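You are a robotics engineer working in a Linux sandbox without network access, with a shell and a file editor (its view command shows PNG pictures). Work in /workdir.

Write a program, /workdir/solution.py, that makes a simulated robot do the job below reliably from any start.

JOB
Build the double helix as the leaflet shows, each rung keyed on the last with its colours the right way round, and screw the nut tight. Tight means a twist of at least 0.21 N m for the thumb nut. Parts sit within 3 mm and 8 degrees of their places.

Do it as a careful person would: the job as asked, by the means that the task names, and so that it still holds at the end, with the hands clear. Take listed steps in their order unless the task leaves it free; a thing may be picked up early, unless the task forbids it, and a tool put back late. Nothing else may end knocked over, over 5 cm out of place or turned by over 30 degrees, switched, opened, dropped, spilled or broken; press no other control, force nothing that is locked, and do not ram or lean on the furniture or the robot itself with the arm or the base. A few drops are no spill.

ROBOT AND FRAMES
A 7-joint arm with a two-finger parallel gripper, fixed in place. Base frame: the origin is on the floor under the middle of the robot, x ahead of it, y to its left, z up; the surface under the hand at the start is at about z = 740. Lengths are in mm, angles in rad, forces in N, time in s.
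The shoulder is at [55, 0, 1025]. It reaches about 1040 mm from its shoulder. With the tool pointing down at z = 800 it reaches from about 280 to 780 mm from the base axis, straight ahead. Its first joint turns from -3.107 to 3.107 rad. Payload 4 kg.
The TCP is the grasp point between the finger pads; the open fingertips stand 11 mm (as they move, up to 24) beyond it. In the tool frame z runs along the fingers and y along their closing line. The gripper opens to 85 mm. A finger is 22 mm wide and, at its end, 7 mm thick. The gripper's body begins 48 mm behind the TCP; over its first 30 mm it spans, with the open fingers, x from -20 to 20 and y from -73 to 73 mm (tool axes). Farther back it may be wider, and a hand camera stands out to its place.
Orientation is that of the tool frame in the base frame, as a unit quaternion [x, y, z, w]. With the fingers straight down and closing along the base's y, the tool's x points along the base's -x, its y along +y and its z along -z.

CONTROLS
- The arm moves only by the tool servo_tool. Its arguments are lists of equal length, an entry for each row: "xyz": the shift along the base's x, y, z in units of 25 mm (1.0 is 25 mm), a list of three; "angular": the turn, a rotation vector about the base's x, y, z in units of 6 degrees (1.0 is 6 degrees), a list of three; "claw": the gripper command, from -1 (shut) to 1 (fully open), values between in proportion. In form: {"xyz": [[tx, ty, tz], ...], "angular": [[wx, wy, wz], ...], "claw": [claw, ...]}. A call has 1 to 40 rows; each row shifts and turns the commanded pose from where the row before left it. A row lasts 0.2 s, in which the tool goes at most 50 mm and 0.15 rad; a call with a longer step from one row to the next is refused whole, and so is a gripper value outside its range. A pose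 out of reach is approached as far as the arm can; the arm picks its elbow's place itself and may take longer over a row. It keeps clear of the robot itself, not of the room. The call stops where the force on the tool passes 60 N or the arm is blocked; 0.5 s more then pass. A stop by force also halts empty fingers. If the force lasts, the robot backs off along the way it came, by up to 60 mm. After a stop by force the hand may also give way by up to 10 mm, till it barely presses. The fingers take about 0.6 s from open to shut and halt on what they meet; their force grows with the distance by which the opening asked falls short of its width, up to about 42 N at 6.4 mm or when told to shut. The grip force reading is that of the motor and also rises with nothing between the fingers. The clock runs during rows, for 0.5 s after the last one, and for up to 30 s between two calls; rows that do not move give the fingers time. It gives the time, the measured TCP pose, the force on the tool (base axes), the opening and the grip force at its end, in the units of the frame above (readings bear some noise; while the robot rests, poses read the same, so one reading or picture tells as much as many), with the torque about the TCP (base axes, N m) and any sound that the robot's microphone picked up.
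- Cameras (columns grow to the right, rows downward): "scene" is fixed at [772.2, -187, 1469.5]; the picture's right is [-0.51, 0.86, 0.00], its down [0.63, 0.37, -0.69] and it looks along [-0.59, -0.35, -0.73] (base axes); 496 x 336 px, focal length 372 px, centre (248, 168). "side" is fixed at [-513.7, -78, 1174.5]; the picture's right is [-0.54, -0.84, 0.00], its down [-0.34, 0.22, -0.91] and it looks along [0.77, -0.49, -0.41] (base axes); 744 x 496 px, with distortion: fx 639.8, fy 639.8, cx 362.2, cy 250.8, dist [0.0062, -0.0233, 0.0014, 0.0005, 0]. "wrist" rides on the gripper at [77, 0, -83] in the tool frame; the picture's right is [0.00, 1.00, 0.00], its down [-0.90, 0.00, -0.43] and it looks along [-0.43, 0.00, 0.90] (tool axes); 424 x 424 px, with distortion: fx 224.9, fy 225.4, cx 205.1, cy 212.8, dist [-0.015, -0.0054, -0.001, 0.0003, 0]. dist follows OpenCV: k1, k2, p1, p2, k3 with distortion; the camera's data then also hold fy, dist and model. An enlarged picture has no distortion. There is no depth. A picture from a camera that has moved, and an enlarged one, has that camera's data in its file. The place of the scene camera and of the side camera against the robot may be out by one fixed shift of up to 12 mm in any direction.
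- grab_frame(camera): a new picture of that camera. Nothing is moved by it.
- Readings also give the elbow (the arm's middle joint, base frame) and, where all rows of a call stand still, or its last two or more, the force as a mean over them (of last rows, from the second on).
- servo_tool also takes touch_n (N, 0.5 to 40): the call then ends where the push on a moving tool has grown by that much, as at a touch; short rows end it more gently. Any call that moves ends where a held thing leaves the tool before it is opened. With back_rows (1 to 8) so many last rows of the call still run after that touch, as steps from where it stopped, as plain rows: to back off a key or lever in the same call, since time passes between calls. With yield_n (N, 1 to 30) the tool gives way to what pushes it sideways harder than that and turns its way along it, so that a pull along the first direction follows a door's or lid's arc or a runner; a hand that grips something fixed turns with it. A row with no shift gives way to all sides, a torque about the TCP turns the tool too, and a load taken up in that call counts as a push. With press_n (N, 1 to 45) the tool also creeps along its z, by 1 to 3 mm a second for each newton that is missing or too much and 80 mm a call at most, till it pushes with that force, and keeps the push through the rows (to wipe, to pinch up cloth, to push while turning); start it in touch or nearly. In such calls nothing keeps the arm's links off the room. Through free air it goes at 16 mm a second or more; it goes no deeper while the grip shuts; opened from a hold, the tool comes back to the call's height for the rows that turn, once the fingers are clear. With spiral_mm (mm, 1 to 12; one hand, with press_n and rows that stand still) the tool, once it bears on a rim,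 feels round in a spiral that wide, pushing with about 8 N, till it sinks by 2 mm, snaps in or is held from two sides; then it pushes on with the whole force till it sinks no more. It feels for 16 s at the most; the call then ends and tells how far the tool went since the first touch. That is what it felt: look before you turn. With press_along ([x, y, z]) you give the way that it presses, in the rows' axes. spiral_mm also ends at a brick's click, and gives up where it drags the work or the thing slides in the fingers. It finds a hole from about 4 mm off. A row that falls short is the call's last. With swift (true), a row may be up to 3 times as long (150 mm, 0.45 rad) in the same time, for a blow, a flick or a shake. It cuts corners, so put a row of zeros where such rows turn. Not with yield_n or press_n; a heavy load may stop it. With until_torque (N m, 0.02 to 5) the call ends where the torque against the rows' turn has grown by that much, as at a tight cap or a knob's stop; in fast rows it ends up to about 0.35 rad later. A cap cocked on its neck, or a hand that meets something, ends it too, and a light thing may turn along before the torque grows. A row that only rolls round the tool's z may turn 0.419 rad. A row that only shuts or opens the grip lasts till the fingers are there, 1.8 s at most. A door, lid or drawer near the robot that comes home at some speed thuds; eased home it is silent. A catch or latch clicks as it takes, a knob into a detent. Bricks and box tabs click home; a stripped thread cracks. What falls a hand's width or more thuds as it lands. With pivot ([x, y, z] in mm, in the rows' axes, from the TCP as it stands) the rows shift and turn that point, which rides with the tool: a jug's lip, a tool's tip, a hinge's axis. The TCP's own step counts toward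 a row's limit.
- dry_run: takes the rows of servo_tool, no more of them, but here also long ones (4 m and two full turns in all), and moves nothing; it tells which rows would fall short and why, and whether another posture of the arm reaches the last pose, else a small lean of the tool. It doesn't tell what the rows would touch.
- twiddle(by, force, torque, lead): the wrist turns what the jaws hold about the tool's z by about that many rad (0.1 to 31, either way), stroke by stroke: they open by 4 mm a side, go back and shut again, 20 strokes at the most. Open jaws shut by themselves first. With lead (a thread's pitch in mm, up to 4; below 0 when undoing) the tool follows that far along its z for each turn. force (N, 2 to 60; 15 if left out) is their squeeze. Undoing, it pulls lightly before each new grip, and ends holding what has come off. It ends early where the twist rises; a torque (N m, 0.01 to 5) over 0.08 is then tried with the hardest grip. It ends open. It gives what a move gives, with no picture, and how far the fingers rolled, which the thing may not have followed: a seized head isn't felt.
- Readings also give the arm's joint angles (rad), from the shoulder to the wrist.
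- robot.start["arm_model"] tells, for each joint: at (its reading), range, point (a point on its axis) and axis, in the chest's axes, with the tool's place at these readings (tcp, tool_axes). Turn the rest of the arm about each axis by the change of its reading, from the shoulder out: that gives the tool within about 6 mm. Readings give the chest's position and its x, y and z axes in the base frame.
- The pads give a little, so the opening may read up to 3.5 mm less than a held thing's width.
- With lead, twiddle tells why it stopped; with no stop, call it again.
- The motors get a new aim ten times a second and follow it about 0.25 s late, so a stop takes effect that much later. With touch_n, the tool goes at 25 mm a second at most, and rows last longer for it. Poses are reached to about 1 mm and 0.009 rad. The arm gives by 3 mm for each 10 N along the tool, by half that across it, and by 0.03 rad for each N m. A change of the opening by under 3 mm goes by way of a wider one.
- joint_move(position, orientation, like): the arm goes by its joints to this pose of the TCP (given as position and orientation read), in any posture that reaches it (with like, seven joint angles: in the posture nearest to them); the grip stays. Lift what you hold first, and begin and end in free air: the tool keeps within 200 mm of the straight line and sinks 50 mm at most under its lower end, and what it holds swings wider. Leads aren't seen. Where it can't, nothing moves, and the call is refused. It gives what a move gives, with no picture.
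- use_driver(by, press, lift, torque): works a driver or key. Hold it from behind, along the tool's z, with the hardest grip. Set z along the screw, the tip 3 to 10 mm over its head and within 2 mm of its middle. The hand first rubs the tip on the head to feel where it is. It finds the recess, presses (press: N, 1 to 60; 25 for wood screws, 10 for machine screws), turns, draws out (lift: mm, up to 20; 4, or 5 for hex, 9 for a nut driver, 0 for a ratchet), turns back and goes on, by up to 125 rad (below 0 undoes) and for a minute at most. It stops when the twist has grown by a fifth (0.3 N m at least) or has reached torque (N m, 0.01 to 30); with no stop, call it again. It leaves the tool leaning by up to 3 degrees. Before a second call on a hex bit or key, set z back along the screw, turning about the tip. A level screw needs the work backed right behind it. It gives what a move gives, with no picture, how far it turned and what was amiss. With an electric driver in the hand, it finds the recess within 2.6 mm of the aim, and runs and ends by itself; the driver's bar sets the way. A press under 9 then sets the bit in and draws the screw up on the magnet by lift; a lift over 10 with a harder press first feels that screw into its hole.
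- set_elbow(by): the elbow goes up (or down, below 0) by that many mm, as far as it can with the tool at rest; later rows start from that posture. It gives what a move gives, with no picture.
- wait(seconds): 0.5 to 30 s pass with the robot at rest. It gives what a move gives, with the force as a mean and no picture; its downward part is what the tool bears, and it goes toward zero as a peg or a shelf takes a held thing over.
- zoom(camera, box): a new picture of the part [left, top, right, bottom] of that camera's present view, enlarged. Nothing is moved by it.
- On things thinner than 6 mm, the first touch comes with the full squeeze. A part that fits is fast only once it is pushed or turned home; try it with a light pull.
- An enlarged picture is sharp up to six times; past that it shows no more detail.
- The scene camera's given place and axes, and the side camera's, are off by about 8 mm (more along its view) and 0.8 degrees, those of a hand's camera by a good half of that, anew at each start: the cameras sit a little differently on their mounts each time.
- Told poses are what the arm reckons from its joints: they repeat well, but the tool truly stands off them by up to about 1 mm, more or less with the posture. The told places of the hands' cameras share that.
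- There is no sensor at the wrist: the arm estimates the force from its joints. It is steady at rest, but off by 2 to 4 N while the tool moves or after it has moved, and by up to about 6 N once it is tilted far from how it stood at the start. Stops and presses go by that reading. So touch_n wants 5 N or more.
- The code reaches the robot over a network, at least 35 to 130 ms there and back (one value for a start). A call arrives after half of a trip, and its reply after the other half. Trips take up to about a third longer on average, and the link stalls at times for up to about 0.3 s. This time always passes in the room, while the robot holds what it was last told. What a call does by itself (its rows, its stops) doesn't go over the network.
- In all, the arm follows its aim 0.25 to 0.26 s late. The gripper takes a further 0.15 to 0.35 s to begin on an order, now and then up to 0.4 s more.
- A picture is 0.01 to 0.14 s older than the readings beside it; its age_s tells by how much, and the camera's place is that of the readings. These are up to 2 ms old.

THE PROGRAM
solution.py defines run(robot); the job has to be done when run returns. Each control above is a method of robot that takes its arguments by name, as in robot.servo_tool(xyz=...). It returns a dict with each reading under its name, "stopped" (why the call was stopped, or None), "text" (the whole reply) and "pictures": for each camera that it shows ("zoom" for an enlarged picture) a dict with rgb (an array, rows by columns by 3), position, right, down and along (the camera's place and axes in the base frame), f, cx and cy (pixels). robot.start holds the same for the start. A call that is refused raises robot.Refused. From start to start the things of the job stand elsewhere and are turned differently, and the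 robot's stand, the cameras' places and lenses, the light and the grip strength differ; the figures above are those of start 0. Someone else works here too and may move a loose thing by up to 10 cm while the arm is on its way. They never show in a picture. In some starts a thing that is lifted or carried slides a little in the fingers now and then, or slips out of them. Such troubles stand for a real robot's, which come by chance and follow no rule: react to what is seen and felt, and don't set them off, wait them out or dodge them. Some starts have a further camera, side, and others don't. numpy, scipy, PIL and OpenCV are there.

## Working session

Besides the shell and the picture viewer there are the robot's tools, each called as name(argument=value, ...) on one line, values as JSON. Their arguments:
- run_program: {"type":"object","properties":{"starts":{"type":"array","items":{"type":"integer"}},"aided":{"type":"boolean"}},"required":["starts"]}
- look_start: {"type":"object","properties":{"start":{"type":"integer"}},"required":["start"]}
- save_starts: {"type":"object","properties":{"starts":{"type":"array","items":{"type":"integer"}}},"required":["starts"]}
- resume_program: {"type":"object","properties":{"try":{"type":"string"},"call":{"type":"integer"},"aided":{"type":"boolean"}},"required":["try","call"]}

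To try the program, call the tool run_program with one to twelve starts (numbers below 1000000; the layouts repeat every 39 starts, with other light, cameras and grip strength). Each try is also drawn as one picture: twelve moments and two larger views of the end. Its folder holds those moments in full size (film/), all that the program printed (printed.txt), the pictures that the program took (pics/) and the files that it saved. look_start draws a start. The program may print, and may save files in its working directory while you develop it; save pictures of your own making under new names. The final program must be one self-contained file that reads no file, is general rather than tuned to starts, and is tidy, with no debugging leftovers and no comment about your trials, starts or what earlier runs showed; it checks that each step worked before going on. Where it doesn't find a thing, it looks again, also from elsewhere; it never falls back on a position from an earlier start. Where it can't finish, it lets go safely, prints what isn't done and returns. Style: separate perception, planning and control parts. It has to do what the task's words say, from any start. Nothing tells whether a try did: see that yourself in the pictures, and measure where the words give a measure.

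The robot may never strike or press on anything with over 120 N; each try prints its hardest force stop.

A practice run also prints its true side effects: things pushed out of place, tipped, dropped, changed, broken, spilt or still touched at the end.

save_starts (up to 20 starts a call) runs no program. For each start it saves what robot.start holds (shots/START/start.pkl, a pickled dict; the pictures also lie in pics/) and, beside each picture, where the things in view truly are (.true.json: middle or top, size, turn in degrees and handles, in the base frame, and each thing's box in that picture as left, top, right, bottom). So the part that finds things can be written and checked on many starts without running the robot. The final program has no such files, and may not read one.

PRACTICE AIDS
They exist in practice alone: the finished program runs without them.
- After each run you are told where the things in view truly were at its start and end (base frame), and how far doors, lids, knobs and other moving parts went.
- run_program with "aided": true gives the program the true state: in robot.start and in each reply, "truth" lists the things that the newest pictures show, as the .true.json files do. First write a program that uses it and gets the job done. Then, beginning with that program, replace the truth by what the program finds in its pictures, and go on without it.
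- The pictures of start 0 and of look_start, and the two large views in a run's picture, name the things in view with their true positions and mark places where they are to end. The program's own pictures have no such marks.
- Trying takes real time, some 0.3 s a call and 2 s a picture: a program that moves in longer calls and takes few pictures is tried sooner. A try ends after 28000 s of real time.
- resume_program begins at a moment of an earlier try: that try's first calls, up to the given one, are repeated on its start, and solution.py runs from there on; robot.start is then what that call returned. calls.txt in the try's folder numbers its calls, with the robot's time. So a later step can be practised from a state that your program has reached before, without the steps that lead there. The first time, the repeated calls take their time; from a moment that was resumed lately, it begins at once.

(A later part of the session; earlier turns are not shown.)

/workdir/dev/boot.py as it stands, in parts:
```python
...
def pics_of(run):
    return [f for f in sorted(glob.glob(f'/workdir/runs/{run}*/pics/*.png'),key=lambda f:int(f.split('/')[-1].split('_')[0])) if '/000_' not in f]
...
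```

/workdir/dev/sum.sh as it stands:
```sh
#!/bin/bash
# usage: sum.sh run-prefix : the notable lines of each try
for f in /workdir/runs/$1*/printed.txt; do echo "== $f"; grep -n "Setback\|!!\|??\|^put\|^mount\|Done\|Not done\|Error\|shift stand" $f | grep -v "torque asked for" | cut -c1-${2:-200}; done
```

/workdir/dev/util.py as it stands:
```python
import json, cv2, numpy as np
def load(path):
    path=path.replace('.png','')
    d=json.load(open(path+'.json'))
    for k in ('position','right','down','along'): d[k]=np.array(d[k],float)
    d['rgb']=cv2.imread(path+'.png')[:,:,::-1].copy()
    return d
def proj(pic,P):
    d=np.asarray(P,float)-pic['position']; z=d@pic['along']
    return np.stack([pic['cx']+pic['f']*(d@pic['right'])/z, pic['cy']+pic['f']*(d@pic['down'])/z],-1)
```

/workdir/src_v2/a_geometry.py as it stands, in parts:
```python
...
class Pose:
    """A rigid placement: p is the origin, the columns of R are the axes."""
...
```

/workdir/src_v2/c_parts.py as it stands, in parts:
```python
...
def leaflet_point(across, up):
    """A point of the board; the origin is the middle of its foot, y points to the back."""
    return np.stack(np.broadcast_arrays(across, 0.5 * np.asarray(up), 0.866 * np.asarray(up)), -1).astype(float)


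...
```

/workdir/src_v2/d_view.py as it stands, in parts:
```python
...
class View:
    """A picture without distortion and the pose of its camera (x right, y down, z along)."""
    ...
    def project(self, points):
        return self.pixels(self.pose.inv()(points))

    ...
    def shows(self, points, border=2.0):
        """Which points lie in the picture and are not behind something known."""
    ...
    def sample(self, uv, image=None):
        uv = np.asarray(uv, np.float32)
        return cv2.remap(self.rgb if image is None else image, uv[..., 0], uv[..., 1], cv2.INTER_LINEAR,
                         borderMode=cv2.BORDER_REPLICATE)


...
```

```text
nut 199.36 t843 <133.8 -528.0 967.0|-1.1 0.3 -102.0> e[0. 0. 0.] F[-0.5, 1.0, -0.1] o44.8 j[-1.2  0.6  0.4  1.3 -0.2  1.3 -0.2] the twist at the wrist rose to the torque asked for ['fingers rolled: 8.552', 'strokes: 5']
!! t855 <133.0 -528.8 964.9|0.1 -0.1 -112.4> e[0. 0. 0.] F[-0.6, -0.6, 1.0] o44.4 j[-1.2  0.6  0.5  1.3 -0.3  1.3 -0.3] the twist at the wrist rose to the torque asked for ['fingers rolled: 0.017', 'strokes: 2']
Done: all rungs sit in their places and the nut is tight.

start 52: the program ran to its end; ended at 780 s after 489 calls; force stops 0; side effects: none; picture: runs/038_start52/film.png
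truly, at the start (base frame, mm): helix stand middle [70.0, -383.0, 847.0], turned -158.0 degrees; red and yellow rung middle [206.0, -375.0, 753.0], turned -88.0 degrees; green and blue rung middle [-245.0, -549.0, 753.0], turned 70.0 degrees; red and yellow rung middle [40.0, -615.0, 753.0], turned -122.0 degrees; green and blue rung middle [373.0, -442.0, 753.0], turned 96.0 degrees; green and blue rung middle [-70.0, -389.0, 753.0], turned -97.0 degrees; red and yellow rung middle [201.0, -610.0, 753.0], turned 71.0 degrees; green and blue rung middle [-176.0, -377.0, 753.0], turned 97.0 degrees; red and yellow rung middle [-80.0, -542.0, 753.0], turned -112.0 degrees; red and yellow rung middle [323.0, -584.0, 753.0], turned -76.0 degrees; green and blue rung middle [271.0, -377.0, 753.0], turned -93.0 degrees; thumb nut middle [467.0, -474.0, 749.0], turned 35.0 degrees
truly, at the end (base frame, mm): helix stand middle [70.0, -383.0, 847.0], turned -158.0 degrees; red and yellow rung middle [70.0, -383.0, 914.0], turned 129.0 degrees; green and blue rung middle [69.0, -383.0, 880.0], turned 58.0 degrees; red and yellow rung middle [70.0, -383.0, 812.0], turned 94.0 degrees; green and blue rung middle [70.0, -383.0, 846.0], turned 165.0 degrees; green and blue rung middle [70.0, -383.0, 795.0], turned -123.0 degrees; red and yellow rung middle [70.0, -383.0, 778.0], turned -158.0 degrees; green and blue rung middle [70.0, -383.0, 829.0], turned 130.0 degrees; red and yellow rung middle [70.0, -382.0, 897.0], turned -86.0 degrees; red and yellow rung middle [70.0, -382.0, 863.0], turned 21.0 degrees; green and blue rung middle [70.0, -383.0, 931.0], turned -15.0 degrees; thumb nut middle [70.0, -383.0, 949.0], turned -65.0 degrees
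1.0|0.0 0.0 0.2> 0.00
shut t564 <466.4 -474.2 766.2|0.1 -0.1 -40.1> e[-0.4  0.3  0. ] F[-1.5, -0.5, 0.4] o30.9 j[-0.8  1.   0.1  1.1 -0.1  1.   0.2]  
#183 held held 0.99 <0.1 0.4 26.1|-0.4 -1.0 -44.3>
travel True t572 <69.1 -381.7 1023.8|0.6 -0.3 -88.5> e[0. 0. 0.] F[0.1, -0.6, -0.8] o30.9 j[-1.3  0.2  0.4  1.7 -0.1  1.2  0.1]   [489.90 1.23 0.94 0.02]
#184 held held 0.98 <0.6 0.4 25.5|-0.5 -0.8 -44.3>
#185 stand stand 0.89 0.76 <69.7 -382.5 740.0|-0.0 -0.0 -158.3>
top rung 0.86 <0.4 -0.1 -0.4|-0.3 -0.2 -0.0>
#186 held held 1.00 <0.7 0.3 26.2|-0.3 -0.9 -44.2>
over tip t576 <70.1 -381.5 982.6|0.9 -0.6 -88.5> e[ 0.2  0.  -0.3] F[-0.6, -1.3, -0.7] o30.9 j[-1.3  0.2  0.4  1.8 -0.1  1.1  0.1]   <0.3 0.4 -0.6|-0.1 -0.2 -0.0>
#187 held held 1.00 <0.3 0.3 25.7|-0.3 -0.8 -44.0>
threaded t578 <69.7 -382.3 973.2|0.7 -0.3 -88.4> e[ 0.  -0.7  0. ] F[-1.2, -0.1, 0.6] o30.9 j[-1.3  0.3  0.4  1.8 -0.1  1.1  0.1] stopped in row 4: the force on the tool changed by as much as was asked; the commanded pose now lies on the row's line,   207.48
#188 nut_on_rod nut on rod 0.98 <-0.3 -0.1 206.2|-0.1 0.1 171.7>
nut 206.19 t601 <70.2 -382.1 971.7|-0.5 0.3 91.6> e[0. 0. 0.] F[-1.6, -0.4, -0.2] o46.2 j[-0.6  0.6  1.5  1.8 -0.6  1.3 -2.4]  ['fingers rolled: 6.283', 'strokes: 3']
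#189 nut_on_rod nut on rod 0.97 <0.1 -0.5 204.4|-0.2 -0.1 171.4>
nut 204.42 t661 <70.1 -382.7 968.8|0.7 0.5 124.2> e[0. 0. 0.] F[-0.1, -0.5, -0.2] o45.9 j[-0.6  0.5  1.4  1.9 -0.5  1.2 -2. ]  ['fingers rolled: 12.008', 'strokes: 5']
#190 nut_on_rod nut on rod 0.98 <0.1 -0.1 201.0|-0.1 -0.1 173.5>
nut 200.99 t721 <70.1 -382.5 968.5|-0.1 0.9 156.1> e[0. 0. 0.] F[-1.0, 0.4, 0.5] o44.9 j[-0.7  0.4  1.2  1.9 -0.4  1.2 -1.5]  ['fingers rolled: 12.008', 'strokes: 5']
!! t766 <69.9 -383.0 964.8|-0.4 -0.0 100.8> e[0. 0. 0.] F[-0.6, -2.6, 0.0] o44.9 j[-0.6  0.6  1.4  1.9 -0.6  1.2 -2.3] the twist at the wrist rose to the torque asked for ['fingers rolled: 7.767', 'strokes: 5']
#191 nut_on_rod nut on rod 0.98 <-0.2 0.1 199.6|-0.1 -0.1 161.4>
nut 199.59 t766 <69.9 -383.0 964.8|-0.4 -0.0 100.8> e[0. 0. 0.] F[-0.6, -2.6, 0.0] o44.9 j[-0.6  0.6  1.4  1.9 -0.6  1.2 -2.3] the twist at the wrist rose to the torque asked for ['fingers rolled: 7.767', 'strokes: 5']
!! t779 <70.0 -382.6 965.3|-0.1 0.1 92.9> e[0. 0. 0.] F[-1.5, -1.8, -0.6] o44.9 j[-0.6  0.6  1.4  1.9 -0.6  1.3 -2.4] the twist at the wrist rose to the torque asked for ['fingers rolled: 0.017', 'strokes: 2']
Done: all rungs sit in their places and the nut is tight.

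start 53: the program ran to its end; ended at 760 s after 459 calls; force stops 0; side effects: none; picture: runs/038_start53/film.png
truly, at the start (base frame, mm): helix stand middle [409.0, -382.0, 847.0], turned -58.0 degrees; red and yellow rung middle [365.0, -166.0, 753.0], turned -45.0 degrees; green and blue rung middle [102.0, -544.0, 752.0], turned 82.0 degrees; red and yellow rung middle [330.0, -495.0, 753.0], turned -43.0 degrees; green and blue rung middle [519.0, -51.0, 753.0], turned 148.0 degrees; green and blue rung middle [222.0, -292.0, 753.0], turned -66.0 degrees; red and yellow rung middle [566.0, -328.0, 753.0], turned 134.0 degrees; green and blue rung middle [138.0, -414.0, 753.0], turned 132.0 degrees; red and yellow rung middle [220.0, -520.0, 753.0], turned -45.0 degrees; red and yellow rung middle [582.0, -228.0, 753.0], turned -45.0 degrees; green and blue rung middle [431.0, -85.0, 753.0], turned -30.0 degrees; thumb nut middle [618.0, -96.0, 749.0], turned 92.0 degrees
truly, at the end (base frame, mm): helix stand middle [409.0, -382.0, 847.0], turned -59.0 degrees; red and yellow rung middle [409.0, -383.0, 812.0], turned -166.0 degrees; green and blue rung middle [410.0, -382.0, 880.0], turned 157.0 degrees; red and yellow rung middle [409.0, -383.0, 778.0], turned -59.0 degrees; green and blue rung middle [410.0, -382.0, 795.0], turned -23.0 degrees; green and blue rung middle [410.0, -382.0, 829.0], turned -131.0 degrees; red and yellow rung middle [410.0, -382.0, 897.0], turned 13.0 degrees; green and blue rung middle [410.0, -382.0, 931.0], turned 85.0 degrees; red and yellow rung middle [410.0, -382.0, 863.0], turned 121.0 degrees; red and yellow rung middle [410.0, -382.0, 914.0], turned -131.0 degrees; green and blue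 rung middle [410.0, -382.0, 846.0], turned -95.0 degrees; thumb nut middle [409.0, -382.0, 949.0], turned 16.0 degrees; helix leaflet middle [528.0, -615.0, 873.0], turned -135.0 degrees
3.2|-0.0 0.0 30.5> 0.00
shut t534 <617.9 -95.7 765.6|0.2 -0.1 -13.0> e[ 0.2 -0.1 -0.6] F[-0.3, -1.9, -0.5] o30.8 j[-0.2  0.9 -0.   1.4  0.   0.8 -0.1]  
#175 held held 1.00 <0.2 -0.3 25.5|0.2 -0.3 -44.9>
travel True t543 <408.7 -381.3 1024.2|0.3 -0.5 -47.3> e[0. 0. 0.] F[-0.3, -1.1, 0.6] o30.8 j[-0.8  0.5  0.1  1.3 -0.1  1.4  0.1]   [600.52 1.38 0.98 0.00]
#176 held held 0.98 <-0.2 -0.2 25.7|0.1 -0.3 -45.1>
#177 stand stand 0.92 0.83 <409.2 -381.4 740.4|-0.0 0.1 -58.4>
top rung 0.85 <-0.2 0.4 -1.1|0.1 0.1 0.1>
#178 held held 0.99 <-0.4 -0.3 25.9|0.0 -0.2 -45.1>
over tip t547 <409.4 -382.3 983.0|0.1 0.0 -47.8> e[-0.  -0.  -0.1] F[-0.4, -0.2, -0.5] o30.8 j[-0.7  0.5  0.1  1.3 -0.1  1.3  0.1]   <-0.1 -0.0 -0.2|0.1 0.1 -0.1>
#179 held held 1.00 <-0.4 -0.3 25.3|0.1 0.0 -45.5>
threaded t549 <409.5 -382.3 972.8|0.0 0.0 -47.8> e[ 0.1 -0.  -0. ] F[0.3, -2.4, -1.3] o30.8 j[-0.7  0.6  0.1  1.4 -0.1  1.2  0.1] stopped in row 4: the force on the tool changed by as much as was asked; the commanded pose now lies on the row's line,   207.17
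#180 nut_on_rod nut on rod 0.94 <-0.4 -0.0 206.0|0.0 -0.2 61.4>
nut 206.01 t572 <408.9 -381.8 971.5|0.4 0.5 132.5> e[0. 0. 0.] F[-0.1, -1.9, 0.8] o45.6 j[-0.3  0.7  1.   1.4 -0.5  1.3 -2.7]  ['fingers rolled: 6.283', 'strokes: 3']
#181 nut_on_rod nut on rod 0.94 <-0.4 -0.2 203.3|0.1 -0.1 65.0>
nut 203.30 t632 <409.7 -381.9 969.5|0.2 0.1 164.6> e[0. 0. 0.] F[-0.5, -1.7, -0.8] o44.8 j[-0.4  0.6  0.8  1.4 -0.5  1.3 -2.2]  ['fingers rolled: 12.008', 'strokes: 5']
#182 nut_on_rod nut on rod 0.96 <-0.3 -0.4 200.9|0.1 -0.1 68.2>
nut 200.88 t693 <408.6 -381.9 967.3|0.6 0.1 -162.9> e[0. 0. 0.] F[-0.2, -1.7, 0.3] o44.8 j[-0.4  0.6  0.7  1.4 -0.4  1.3 -1.7]  ['fingers rolled: 12.008', 'strokes: 5']
!! t746 <409.0 -381.7 965.8|0.3 -0.0 -87.9> e[0. 0. 0.] F[-1.9, -1.2, 0.0] o44.8 j[-0.6  0.6  0.4  1.4 -0.2  1.2 -0.5] the twist at the wrist rose to the torque asked for ['fingers rolled: 7.906', 'strokes: 5']
#183 nut_on_rod nut on rod 0.97 <-0.0 -0.3 199.5|0.1 0.0 51.7>
nut 199.51 t746 <409.0 -381.7 965.8|0.3 -0.0 -87.9> e[0. 0. 0.] F[-1.9, -1.2, 0.0] o44.8 j[-0.6  0.6  0.4  1.4 -0.2  1.2 -0.5] the twist at the wrist rose to the torque asked for ['fingers rolled: 7.906', 'strokes: 5']
!! t758 <409.1 -381.8 965.9|-0.0 0.2 -95.3> e[0. 0. 0.] F[-0.2, 0.2, -0.2] o44.8 j[-0.6  0.6  0.4  1.4 -0.2  1.2 -0.6] the twist at the wrist rose to the torque asked for ['fingers rolled: 0.017', 'strokes: 2']
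Done: all rungs sit in their places and the nut is tight.

start 56: the program ran to its end; ended at 791 s after 490 calls; force stops 0; side effects: none; picture: runs/038_start56/film.png
truly, at the start (base frame, mm): helix stand middle [492.0, -319.0, 847.0], turned -158.0 degrees; red and yellow rung middle [534.0, -166.0, 753.0], turned -39.0 degrees; green and blue rung middle [291.0, -558.0, 752.0], turned -96.0 degrees; red and yellow rung middle [466.0, -501.0, 753.0], turned -44.0 degrees; green and blue rung middle [718.0, -53.0, 753.0], turned 149.0 degrees; green and blue rung middle [348.0, -369.0, 753.0], turned -47.0 degrees; red and yellow rung middle [639.0, -262.0, 753.0], turned 131.0 degrees; green and blue rung middle [247.0, -414.0, 753.0], turned 147.0 degrees; red and yellow rung middle [396.0, -523.0, 753.0], turned -48.0 degrees; red and yellow rung middle [736.0, -206.0, 753.0], turned -24.0 degrees; green and blue rung middle [611.0, -91.0, 753.0], turned -56.0 degrees; thumb nut middle [819.0, -101.0, 749.0], turned -24.0 degrees
truly, at the end (base frame, mm): helix stand middle [492.0, -319.0, 847.0], turned -158.0 degrees; red and yellow rung middle [492.0, -320.0, 778.0], turned -158.0 degrees; green and blue rung middle [493.0, -319.0, 931.0], turned -15.0 degrees; red and yellow rung middle [493.0, -319.0, 897.0], turned -87.0 degrees; green and blue rung middle [493.0, -319.0, 846.0], turned 165.0 degrees; green and blue rung middle [493.0, -319.0, 795.0], turned -122.0 degrees; red and yellow rung middle [493.0, -319.0, 914.0], turned 129.0 degrees; green and blue rung middle [492.0, -319.0, 880.0], turned 57.0 degrees; red and yellow rung middle [493.0, -319.0, 863.0], turned 21.0 degrees; red and yellow rung middle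 [493.0, -319.0, 812.0], turned 93.0 degrees; green and blue rung middle [493.0, -319.0, 829.0], turned 129.0 degrees; thumb nut middle [492.0, -319.0, 949.0], turned 112.0 degrees; helix leaflet middle [766.0, -444.0, 873.0], turned -132.0 degrees
1.00 0.84 -0.09]
#186 neighbours #187 measure measure nut 1.00 <1.2 -1.0 0.4|-0.0 0.0 -0.2> 0.00
shut t564 <633.9 -101.4 765.9|-0.3 0.3 -15.5> e[ 0.2 -0.1  0.2] F[1.3, 1.4, -0.4] o31.9 j[-0.1  0.9  0.1  1.3 -0.1  0.9 -0. ]  
#188 held held 1.00 <0.6 0.6 25.6|-0.7 -0.0 -15.4>
#189 stand_has_moved #190 stand_from_afar afar 0.49 [ 5.   10.82]
travel True t573 <492.6 -319.7 1025.1|0.4 0.3 -36.6> e[0. 0. 0.] F[0.4, 0.9, -0.5] o31.9 j[-0.5  0.6  0.2  1.1 -0.1  1.4  0.1]   [620.98 1.43 0.99 0.01]
#191 held held 0.98 <-0.1 0.6 26.3|-0.8 -0.2 -15.5>
#192 stand stand 0.90 0.78 <491.7 -320.4 738.9|0.1 -0.1 -158.2>
top rung 0.85 <-0.6 0.6 -0.2|-0.1 0.0 0.0>
#193 held held 1.00 <-0.4 0.9 26.2|-0.8 -0.2 -15.2>
over tip t577 <493.2 -319.3 982.2|0.9 0.5 -36.1> e[0.2 0.2 0. ] F[1.2, 0.4, -0.5] o31.9 j[-0.5  0.6  0.2  1.2 -0.2  1.3  0.1]   <0.2 0.8 0.1|0.2 0.5 0.3>
#194 held held 1.00 <-0.1 0.4 26.1|-0.8 -0.5 -15.1>
threaded t578 <492.3 -320.3 973.0|0.9 -0.1 -36.2> e[-0.3 -0.5  2.4] F[1.4, 1.9, 3.5] o31.9 j[-0.5  0.6  0.2  1.3 -0.2  1.3  0.1]   207.96
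#195 nut_on_rod nut on rod 0.97 <-0.2 -0.2 206.6|-0.1 0.1 167.1>
nut 206.59 t601 <492.2 -320.1 972.5|-0.8 0.2 143.5> e[0. 0. 0.] F[0.8, 1.1, -1.1] o47.6 j[-0.2  0.7  0.9  1.3 -0.6  1.4 -2.7]  ['fingers rolled: 6.283', 'strokes: 3']
#196 nut_on_rod nut on rod 0.99 <0.0 -0.1 204.4|-0.2 0.1 168.9>
nut 204.35 t661 <492.5 -319.8 968.5|-0.3 -0.1 175.8> e[0. 0. 0.] F[1.0, 1.6, -1.1] o47.6 j[-0.2  0.7  0.8  1.3 -0.5  1.4 -2.2]  ['fingers rolled: 12.008', 'strokes: 5']
#197 nut_on_rod nut on rod 0.98 <0.1 0.1 201.9|-0.1 0.1 171.3>
nut 201.92 t721 <491.8 -319.9 967.6|0.5 -0.4 -151.6> e[0. 0. 0.] F[0.9, 0.8, 0.5] o48.1 j[-0.3  0.6  0.6  1.3 -0.4  1.3 -1.7]  ['fingers rolled: 12.008', 'strokes: 5']
!! t776 <492.0 -319.7 965.4|0.5 0.5 -46.0> e[0. 0. 0.] F[0.1, 1.0, -1.5] o46.7 j[-0.5  0.6  0.2  1.3 -0.1  1.3 -0.1] the twist at the wrist rose to the torque asked for ['fingers rolled: 8.465', 'strokes: 5']
#198 nut_on_rod nut on rod 0.97 <0.0 0.3 200.0|-0.0 0.2 158.8>
nut 199.98 t776 <492.0 -319.7 965.4|0.5 0.5 -46.0> e[0. 0. 0.] F[0.1, 1.0, -1.5] o46.7 j[-0.5  0.6  0.2  1.3 -0.1  1.3 -0.1] the twist at the wrist rose to the torque asked for ['fingers rolled: 8.465', 'strokes: 5']
!! t790 <492.4 -319.8 964.6|0.0 0.0 -46.9> e[0. 0. 0.] F[2.1, 0.2, -0.1] o46.7 j[-0.5  0.6  0.2  1.3 -0.1  1.3 -0.1] the twist at the wrist rose to the torque asked for ['fingers rolled: 0.0', 'strokes: 2']
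Done: all rungs sit in their places and the nut is tight.

start 57: the program ran to its end; ended at 820 s after 500 calls; force stops 0; side effects: none; picture: runs/038_start57/film.png
truly, at the start (base frame, mm): helix stand middle [169.0, -478.0, 847.0], turned 172.0 degrees; red and yellow rung middle [308.0, -388.0, 753.0], turned -99.0 degrees; green and blue rung middle [-157.0, -577.0, 752.0], turned -106.0 degrees; red and yellow rung middle [38.0, -532.0, 753.0], turned -101.0 degrees; green and blue rung middle [513.0, -409.0, 752.0], turned -95.0 degrees; green and blue rung middle [36.0, -385.0, 753.0], turned -89.0 degrees; red and yellow rung middle [302.0, -528.0, 753.0], turned 75.0 degrees; green and blue rung middle [-89.0, -387.0, 753.0], turned 91.0 degrees; red and yellow rung middle [-66.0, -545.0, 753.0], turned -98.0 degrees; red and yellow rung middle [434.0, -560.0, 753.0], turned -94.0 degrees; green and blue rung middle [385.0, -373.0, 753.0], turned -90.0 degrees; thumb nut middle [537.0, -631.0, 749.0], turned 173.0 degrees
truly, at the end (base frame, mm): helix stand middle [168.0, -407.0, 847.0], turned 171.0 degrees; red and yellow rung middle [168.0, -408.0, 778.0], turned 171.0 degrees; green and blue rung middle [168.0, -408.0, 846.0], turned 136.0 degrees; red and yellow rung middle [167.0, -408.0, 897.0], turned -117.0 degrees; green and blue rung middle [168.0, -407.0, 931.0], turned -45.0 degrees; green and blue rung middle [168.0, -408.0, 795.0], turned -153.0 degrees; red and yellow rung middle [167.0, -408.0, 863.0], turned -8.0 degrees; green and blue rung middle [168.0, -408.0, 829.0], turned 99.0 degrees; red and yellow rung middle [168.0, -407.0, 914.0], turned 99.0 degrees; red and yellow rung middle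 [168.0, -408.0, 812.0], turned 63.0 degrees; green and blue rung middle [167.0, -408.0, 880.0], turned 27.0 degrees; thumb nut middle [168.0, -407.0, 949.0], turned 152.0 degrees
0.   0.1 -0.1] F[-0.5, -1.9, 1.5] o30.8 j[-1.   0.9 -0.   1.3  0.   0.9  0.2]  
#176 held held 0.98 <-0.1 -0.0 25.8|0.4 -0.6 -104.9>
#177 stand_has_moved #178 stand_from_afar afar 0.57 [11.08 -0.63]
travel True t602 <167.8 -407.6 1024.2|0.7 -0.0 -74.9> e[0. 0. 0.] F[-0.2, -1.6, -0.6] o30.8 j[-1.2  0.3  0.1  1.6 -0.   1.3  0.1]   [522.05 1.26 0.95 0.01]
#179 held held 0.99 <0.1 -0.0 25.4|0.3 -0.6 -104.9>
#180 stand stand 0.91 0.93 <168.2 -407.7 739.9|0.0 0.0 171.6>
top rung 0.82 <-0.0 -0.3 -0.4|-0.2 -0.0 -0.2>
#181 held held 1.00 <0.1 0.3 25.8|0.4 -0.6 -105.0>
over tip t607 <167.8 -406.6 982.8|0.6 -0.6 -74.8> e[-0.1  0.3  0. ] F[1.9, -0.7, 0.4] o30.8 j[-1.2  0.3  0.1  1.7 -0.1  1.1  0.1]   <0.1 0.7 0.1|-0.3 0.2 0.4>
#182 held held 1.00 <0.1 0.2 25.5|0.5 -0.5 -105.0>
threaded t608 <167.9 -407.8 973.1|0.6 -0.1 -75.4> e[-0.2 -0.5  0. ] F[1.9, 0.7, 2.5] o30.8 j[-1.2  0.3  0.1  1.7 -0.1  1.1  0.1] stopped in row 4: the force on the tool changed by as much as was asked; the commanded pose now lies on the row's line,   207.68
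#183 nut_on_rod nut on rod 0.98 <0.2 -0.4 206.3|-0.2 -0.0 -168.5>
nut 206.33 t632 <167.7 -407.9 971.3|-0.4 0.5 105.0> e[0. 0. 0.] F[-1.2, 0.0, 1.0] o46.0 j[-0.5  0.6  1.3  1.7 -0.6  1.3 -2.5]  ['fingers rolled: 6.283', 'strokes: 3']
#184 nut_on_rod nut on rod 0.96 <0.4 -0.3 204.0|-0.0 -0.1 -163.4>
nut 204.00 t692 <167.5 -407.6 969.9|-0.7 0.2 137.2> e[0. 0. 0.] F[0.0, -1.7, -1.0] o44.9 j[-0.6  0.5  1.1  1.7 -0.5  1.2 -2. ]  ['fingers rolled: 12.008', 'strokes: 5']
#185 nut_on_rod nut on rod 0.99 <0.5 -0.1 201.6|-0.0 -0.1 -160.1>
nut 201.62 t752 <168.1 -407.8 966.9|-0.7 0.4 169.8> e[0. 0. 0.] F[-0.9, -2.1, -0.6] o44.9 j[-0.7  0.5  1.   1.7 -0.4  1.2 -1.6]  ['fingers rolled: 12.008', 'strokes: 5']
!! t805 <168.0 -407.4 966.4|-0.2 0.1 -132.2> e[0. 0. 0.] F[-0.1, 0.1, 1.3] o44.9 j[-0.8  0.4  0.7  1.7 -0.3  1.1 -0.7] the twist at the wrist rose to the torque asked for ['fingers rolled: 8.255', 'strokes: 6']
#186 nut_on_rod nut on rod 0.96 <0.3 0.0 199.9|0.1 -0.1 -161.9>
nut 199.90 t805 <168.0 -407.4 966.4|-0.2 0.1 -132.2> e[0. 0. 0.] F[-0.1, 0.1, 1.3] o44.9 j[-0.8  0.4  0.7  1.7 -0.3  1.1 -0.7] the twist at the wrist rose to the torque asked for ['fingers rolled: 8.255', 'strokes: 6']
!! t818 <168.0 -407.4 965.2|-0.1 0.1 -139.6> e[0. 0. 0.] F[0.5, 0.5, 0.9] o44.9 j[-0.8  0.4  0.8  1.7 -0.3  1.1 -0.8] the twist at the wrist rose to the torque asked for ['fingers rolled: 0.017', 'strokes: 2']
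Done: all rungs sit in their places and the nut is tight.
```

```bash
cd /workdir && ls runs/038_start57 && dev/sum.sh 038 170 | grep -v "^[0-9]*:mount\|^[0-9]*:put" | head -70
```

```text
calls.txt
film
film.png
pics
printed.txt
snaps.pkl
solution.py
== /workdir/runs/038_start16/printed.txt
38:Setback: the red and yellow rung is not as it was seen.
289:Done: all rungs sit in their places and the nut is tight.
== /workdir/runs/038_start42/printed.txt
74:!! t189 <80.6 -595.1 1039.1|0.5 19.8 162.6> e[-37.6 -85.6   1.1] F[1.4, -2.0, -0.2] o0.0 j[-1.6  0.6  0.2  1.  -0.5  1.4 -1.6] stopped in row 27: the held thing left t
75:?? short t189 <80.6 -595.1 1039.1|0.5 19.8 162.6> e[0. 0. 0.] F[1.4, -2.0, -0.2] o0.0 j[-1.6  0.6  0.2  1.  -0.5  1.4 -1.6] stopped in row 27: the held thing left the 
77:Setback: the fingers have closed: the yellow and red rung is out of them.
283:Done: all rungs sit in their places and the nut is tight.
== /workdir/runs/038_start44/printed.txt
265:Done: all rungs sit in their places and the nut is tight.
== /workdir/runs/038_start45/printed.txt
271:Done: all rungs sit in their places and the nut is tight.
== /workdir/runs/038_start47/printed.txt
51:!! t147 <54.9 -479.4 852.3|0.1 19.8 -71.2> e[ -67.3  -12.7 -105.6] F[1.2, -0.4, -0.2] o0.0 j[-1.7  0.9 -0.3  1.3  0.3  1.4  0.1] stopped in row 1: the held thing left 
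52:?? short t147 <54.9 -479.4 852.3|0.1 19.8 -71.2> e[0. 0. 0.] F[1.2, -0.4, -0.2] o0.0 j[-1.7  0.9 -0.3  1.3  0.3  1.4  0.1] stopped in row 1: the held thing left the to
54:Setback: the fingers have closed: the blue and green rung is out of them.
267:Setback: the fingers have closed: the blue and green rung is out of them.
332:Done: all rungs sit in their places and the nut is tight.
== /workdir/runs/038_start49/printed.txt
71:Setback: the fingers did not close on the red and yellow rung.
279:Done: all rungs sit in their places and the nut is tight.
== /workdir/runs/038_start50/printed.txt
265:Done: all rungs sit in their places and the nut is tight.
== /workdir/runs/038_start52/printed.txt
46:Setback: the green and blue rung is not as it was seen.
270:Done: all rungs sit in their places and the nut is tight.
== /workdir/runs/038_start53/printed.txt
254:Done: all rungs sit in their places and the nut is tight.
== /workdir/runs/038_start56/printed.txt
267:Done: all rungs sit in their places and the nut is tight.
== /workdir/runs/038_start57/printed.txt
25:Setback: the stand has been moved.
274:Done: all rungs sit in their places and the nut is tight.
== /workdir/runs/038_start93/printed.txt
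25:shift stand <139.1 -687.9 739.3|0.0 0.0 91.2> <135.0 -652.2 739.3|0.0 0.0 91.2>
105:Setback: the fingers have closed: the green and blue rung is out of them.
145:Setback: the green and blue rung has slid in the fingers.
324:Done: all rungs sit in their places and the nut is tight.
```

```bash
cd /workdir && sed -n 64,82p runs/038_start49/printed.txt | cut -c1-260; echo; sed -n 138,152p runs/038_start93/printed.txt | cut -c1-220; ls shots | tr '\n' ' '; ls dev; cat dev/boot.py; cat dev/x8.py; cat dev/mkresume.py
```

```text
level 2 red <579.9 -288.1 739.9|0.0 0.0 122.3>
#43 stand_has_moved #44 stand_from_afar afar 0.53 [-8.35 -0.06]
#45 stand_has_moved #46 stand_from_afar afar 0.49 [-3.46 -0.06]
#47 stand_has_moved #48 stand_from_afar afar 0.67 [-1.95  0.05]
travel True t197 <561.5 -259.9 824.9|0.3 20.0 122.1> e[0. 0. 0.] F[-1.8, -1.2, 1.9] o29.9 j[-0.4  0.7 -0.1  1.7  0.6  0.5  2. ]   [485.54 0.49 0.42 2.12]
#49 neighbours #50 measure measure red 0.99 <0.2 -0.0 0.1|-0.0 -0.1 0.1> 1.00
shut t202 <564.1 -260.4 769.0|-0.3 20.0 121.4> e[0.1 0.4 0.4] F[-2.1, -1.8, 1.1] o0.0 j[-0.4  0.8 -0.   1.7  0.6  0.4  2. ]  
Setback: the fingers did not close on the red and yellow rung.
travel True t212 <495.6 -95.3 1136.4|-0.0 -20.3 -12.2> e[0. 0. 0.] F[-1.3, 0.0, 2.4] o24.1 j[-0.1  0.1  0.1  1.6 -0.   1.2  0. ]   [526.17 1.16 0.92 -0.00]
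#51 nut #52 measure measure nut 0.92 <0.1 0.2 -0.2|0.0 0.0 9.1> 0.00
travel True t219 <371.3 -297.2 1126.8|-0.1 -42.8 -43.8> e[0. 0. 0.] F[-2.3, -0.8, 1.3] o85.3 j[-0.4 -0.2  0.3  2.   0.2  0.6 -0.2]   [394.91 0.55 0.52 -0.00]
travel True t223 <382.1 -308.0 1136.0|-0.1 -20.0 -43.7> e[0. 0. 0.] F[-2.9, -1.1, -0.1] o85.3 j[-0.4  0.1  0.4  1.6 -0.   1.2  0. ]   [526.17 1.16 0.92 0.00]
travel True t228 <172.6 -432.1 1136.0|0.1 -20.2 -75.6> e[0. 0. 0.] F[-0.2, -0.2, -0.3] o85.3 j[-0.7  0.1  0.7  1.6 -0.1  1.2  0.1]   [526.17 1.16 0.92 0.00]
leaflet 1.00 <705.8 -444.9 745.2|-0.0 0.2 -144.5>
stock 4 <501.7 -392.9 740.4|0.0 0.0 -37.4> [[red <403.7 -627.6 740.0|0.0 0.0 -37.9>] [green <656.4 -114.9 739.9|0.0 0.0 174.8>] [red <635.7 -319.0 740.0|0.0 0.0 119.8>] [green <521.5 -129.3 740.0|0.0 0.0 -54.6>] [red <718.1 -275.3 739.9|0.0 0.0 -26.7>] [red <4
travel True t238 <547.7 -133.6 1035.6|-0.2 -20.0 -15.1> e[0. 0. 0.] F[0.5, 0.0, 1.0] o85.3 j[-0.1  0.2  0.2  1.7 -0.1  0.9  0.1]   [500.85 0.88 0.77 -0.00]
travel True t242 <432.1 -342.8 1036.1|0.2 -19.9 -42.7> e[0. 0. 0.] F[-2.2, -0.5, 1.5] o85.3 j[-0.5  0.3  0.4  1.7 -0.2  0.9  0.1]   [500.85 0.88 0.77 0.00]
travel True t247 <620.6 -311.1 1035.0|0.1 -20.3 -29.2> e[0. 0. 0.] F[-1.5, 0.3, 1.1] o85.3 j[-0.4  0.6  0.3  1.2 -0.2  1.   0.1]   [613.52 1.05 0.87 0.00]
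#53 from_all_round all round red 0.51 <638.4 -319.4 739.7|-1.2 0.1 118.8> 1.22

shut t376 <435.3 -432.3 768.6|0.1 19.9 110.9> e[0.1 0.2 0.2] F[-0.1, -1.2, 0.8] o13.9 j[-1.2  0.9 -0.7  1.7  1.3  0.7  1.6]  
#103 held held 0.91 <-21.3 0.0 38.4|-0.3 20.1 -0.3>
travel True t385 <155.0 -628.3 1028.0|0.2 19.8 55.7> e[0. 0. 0.] F[-0.2, -0.9, -1.0] o13.9 j[-1.6  0.7 -0.7  1.   0.8  1.4  1.9]   [634.82 1.22 0.90 2.19]
#104 held held 0.57 <-22.3 -0.5 39.6|3.1 18.8 0.1>
#105 stand stand 0.83 0.74 <136.2 -654.9 739.9|0.1 -0.1 92.0>
top rung 0.84 <0.6 -0.1 0.1|-0.0 -0.1 -0.4>
#106 held held 0.86 <-13.3 0.1 52.0|-1.3 31.7 0.0>
Setback: the green and blue rung has slid in the fingers.
#107 stand_has_moved #108 stand_from_afar afar 0.86 [ 0.23 -0.25]
#109 stand_has_moved #110 stand_from_afar afar 0 None
travel True t399 <195.1 -516.3 831.9|1.5 31.9 1.2> e[0. 0. 0.] F[1.7, -1.8, 0.3] o13.9 j[-1.3  1.  -0.4  1.2  0.8  1.5  0.7]   [605.15 1.32 0.86 0.86]
#111 held held 0.87 <-13.1 0.2 51.2|-1.3 31.6 0.1>
put t403 <194.6 -516.3 776.5|1.8 31.7 0.6> e[-0.  -0.3  1.3] F[0.5, -0.7, 6.5] o13.9 j[-1.2  1.1 -0.4  1.2  0.8  1.4  0.6]   0.00 <-0.0 0.0 -0.2|0.2 0.1 -0.4>
#112 stand_has_moved #113 stand_from_afar afar 0 None
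travel True t412 <321.6 -361.3 1134.7|0.2 -20.2 -54.2> e[0. 0. 0.] F[0.0, -1.8, -0.1] o29.9 j[-1.5  0.1 -0.6  1.6  0.1  1.2 -0.1]   [526.16 1.16 0.92 0.00]
0 1 10 11 12 13 14 15 16 17 18 19 2 3 4 5 6 7 8 9 a.png
b.png
ba.py
boot.py
build.sh
dbg.py
e1.py
e10.py
e11.py
e12.py
e2.py
e3.py
e4.py
e5.py
e6.py
e7.py
e8.py
e9.py
ed.py
fitrung.py
fitstand.py
head.py
leaf0.png
lib0.py
lib1.py
mkresume.py
o.png
p.pkl
scenes.png
sheet.py
state.py
sum.sh
t1.py
t10.py
t11.py
t12.py
t13.py
t14.py
t2.py
t20.py
t21.py
t22.py
t3.py
t4.py
t5.py
t6.py
t7.py
t8.py
t9.py
t_detect.py
t_lay.py
t_reach.py
t_work.py
util.py
wrists.png
x1.py
x2.py
x3.py
x4.py
x5.py
x6.py
x7.py
x8.py
x9.py
import sys,glob,json,pickle,time
sys.path.insert(0,'/workdir/dev')
from util import load
for _f in sorted(glob.glob('/workdir/src/*.py')): exec(compile(open(_f).read(),_f,'exec'))
exec(open('/workdir/dev/dbg.py').read())
def draw(view,S,pose,k=1,im=None,col=(0,0,255)):
    if im is None: im=cv2.resize(view.rgb[:,:,::-1].astype(np.uint8),None,fx=k,fy=k,interpolation=cv2.INTER_CUBIC)
    P,_=visible_outline(S,pose.inv()(view.pose.p)); P=pose(P); P=P[view.shows(P)]
    for u in view.project(P): cv2.circle(im,tuple(np.round((u+.5)*k*8-4).astype(int)),9,col,-1,cv2.LINE_AA,3)
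    return im
def truth(i):
    T={}
    for f in glob.glob(f'/workdir/shots/{i}/pics/*.true.json'):
        for t in json.load(open(f))['things']: T[(t['name'],tuple(t['centre']))]=t
    return list(T.values())
def pics_of(run):
    return [f for f in sorted(glob.glob(f'/workdir/runs/{run}*/pics/*.png'),key=lambda f:int(f.split('/')[-1].split('_')[0])) if '/000_' not in f]
class Replay:
    """fake robot that hands out the recorded pictures from an index on"""
    def __init__(s,run,k):
        s.files=pics_of(run); s.k=k; s.used=[]
        st=int(glob.glob(f'/workdir/runs/{run}*')[0].split('start')[-1])
        s.start=pickle.load(open('/workdir/shots/0/start.pkl','rb'))
        s.first=load((glob.glob(f'/workdir/runs/{run}*/pics/000_wrist.png') or [f for f in s.files if 'wrist' in f])[0])
    def next(s,key):
        f=s.files[s.k]; s.k+=1; s.used.append(f)
        assert (key=='zoom')==('zoom' in f),(key,f)
        return {'pictures':{key:load(f)}}
    def grab_frame(s,camera): return s.next(camera)
    def zoom(s,camera,box): return s.next('zoom')
def restore(run,i):
    sn=pickle.load(open(glob.glob(f'/workdir/runs/{run}*/snaps.pkl')[0],'rb'))[i]
    rob=Replay(run,sn['pic']); hand=Hand(rob); eyes=Eyes(rob,hand); eyes.first=View(rob.first); scene=Scene()
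    def dec(x):
        k=x[0]
        if k=='P': return Pose(x[1],x[2])
        if k=='T': return Thing(x[1],dec(x[2]),*x[3:])
        if k=='S': return globals()[x[1]]
        if k=='L': return [dec(y) for y in x[1]]
        if k=='V': return View(load(rob.files[x[1]]),dec(x[2]),[(finger_screens(x[4],1 if sn['cal'] else 9),dec(x[3]))] if x[3] else [])
        return x[1]
    for k in ('stand','leaflet','things'): setattr(scene,k,dec(sn[k]))
    scene.table,scene.levels=sn['table'],sn['levels']
    for k in ('spread','ground'): setattr(scene,k,None if sn[k] is None else ConvexHull(sn[k]))
    eyes.mount,eyes.calibrated=dec(sn['mount']),sn['cal']
    hand.pose,hand.aim,hand.roll,hand.opening=dec(sn['pose']),dec(sn['aim']),sn['roll'],sn['opening']
    look=Lookout(eyes,scene); args=dec(sn['args'])
    return look,sn['name'],args
def run(robot):
    b=resumed(robot); b.build(); print('tight',b.tight,b.scene.levels)
# usage: mkresume.py run snap  -> dev/state.py with restore_into(builder)
import sys,glob,pickle,base64
sn=pickle.load(open(glob.glob(f'/workdir/runs/{sys.argv[1]}*/snaps.pkl')[0],'rb'))[int(sys.argv[2])]
open('/workdir/dev/state.py','w').write('''
import base64
SN=pickle.loads(base64.b64decode(%r))
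def dec(x):
    k=x[0]
    if k=='P': return Pose(x[1],x[2])
    if k=='T': return Thing(x[1],dec(x[2]),*x[3:])
    if k=='L': return [dec(y) for y in x[1]]
    return x[1]
def resumed(robot):
    if 'wrist' not in robot.start.get('pictures',{}): robot.start.setdefault('pictures',{}).update(robot.grab_frame(camera='wrist')['pictures'])
    w=robot.wait(seconds=0.5)
    for k in w:
        if k!='pictures': robot.start.setdefault(k,w[k])
    if 'arm_model' not in robot.start: robot.start['arm_model']=%r
    b=Builder(robot); sc=b.scene
    for k in ('stand','leaflet','things'): setattr(sc,k,dec(SN[k]))
    sc.table,sc.levels=SN['table'],SN['levels']
    for k in ('spread','ground'): setattr(sc,k,None if SN[k] is None else ConvexHull(SN[k]))
    b.eyes.mount,b.eyes.calibrated=dec(SN['mount']),SN['cal']
    b.hand.claw=-1 if robot.start['gripper_force']>10 else min(b.hand.opening/42.5-1,1)
    b.middle=bearing(sc.stand.p-b.reach.shoulder)
    return b
'''%(base64.b64encode(pickle.dumps(sn)),pickle.load(open('/workdir/shots/0/start.pkl','rb'))['arm_model']))
```

```bash
cd /workdir/dev && cat > t23.py <<'E'
from boot import *
import re
seen={}
for d in sorted(glob.glob('/workdir/runs/03[38]_start*')+glob.glob('/workdir/runs/02*_start*'),reverse=True):
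    st=int(d.split('start')[-1])%39
    if st in seen: continue
    try: sn=pickle.load(open(d+'/snaps.pkl','rb'))
    except Exception: continue
    L=[s['leaflet'] for s in sn if s.get('leaflet') and s['leaflet'][0]=='P']
    if not L: continue
    pose=Pose(L[0][1],L[0][2])
    a,u=np.meshgrid(np.arange(-210,210,1.0),np.arange(302,0,-1.0))
    P=pose(leaflet_point(a,u)); best=(0,None)
    for f in pics_of(d.split('/')[-1])[:30]:
        if 'zoom' in f: continue
        v=View(load(f)); c=pose(leaflet_point(np.array([-200,200,200,-200]),np.array([5,5,280,280])))
        if not v.shows(c).all(): continue
        ar=cv2.contourArea(v.project(c).astype(np.float32))
        if ar>best[0]: best=(ar,v)
    if best[1] is None: continue
    im=best[1].sample(best[1].project(P)).astype(np.uint8)[:,:,::-1].copy()
    cv2.putText(im,str(st),(5,20),0,0.7,(0,0,255),2); seen[st]=im
print(sorted(seen))
ims=[seen[k] for k in sorted(seen)]
while len(ims)%5: ims.append(np.zeros_like(ims[0]))
cv2.imwrite('o.png',np.vstack([np.hstack(ims[i:i+5]) for i in range(0,len(ims),5)]))
E
python t23.py
```

```text
[1, 2, 4, 5, 6, 7, 8, 9, 10, 11, 12, 13, 14, 15, 16, 17, 18]
```

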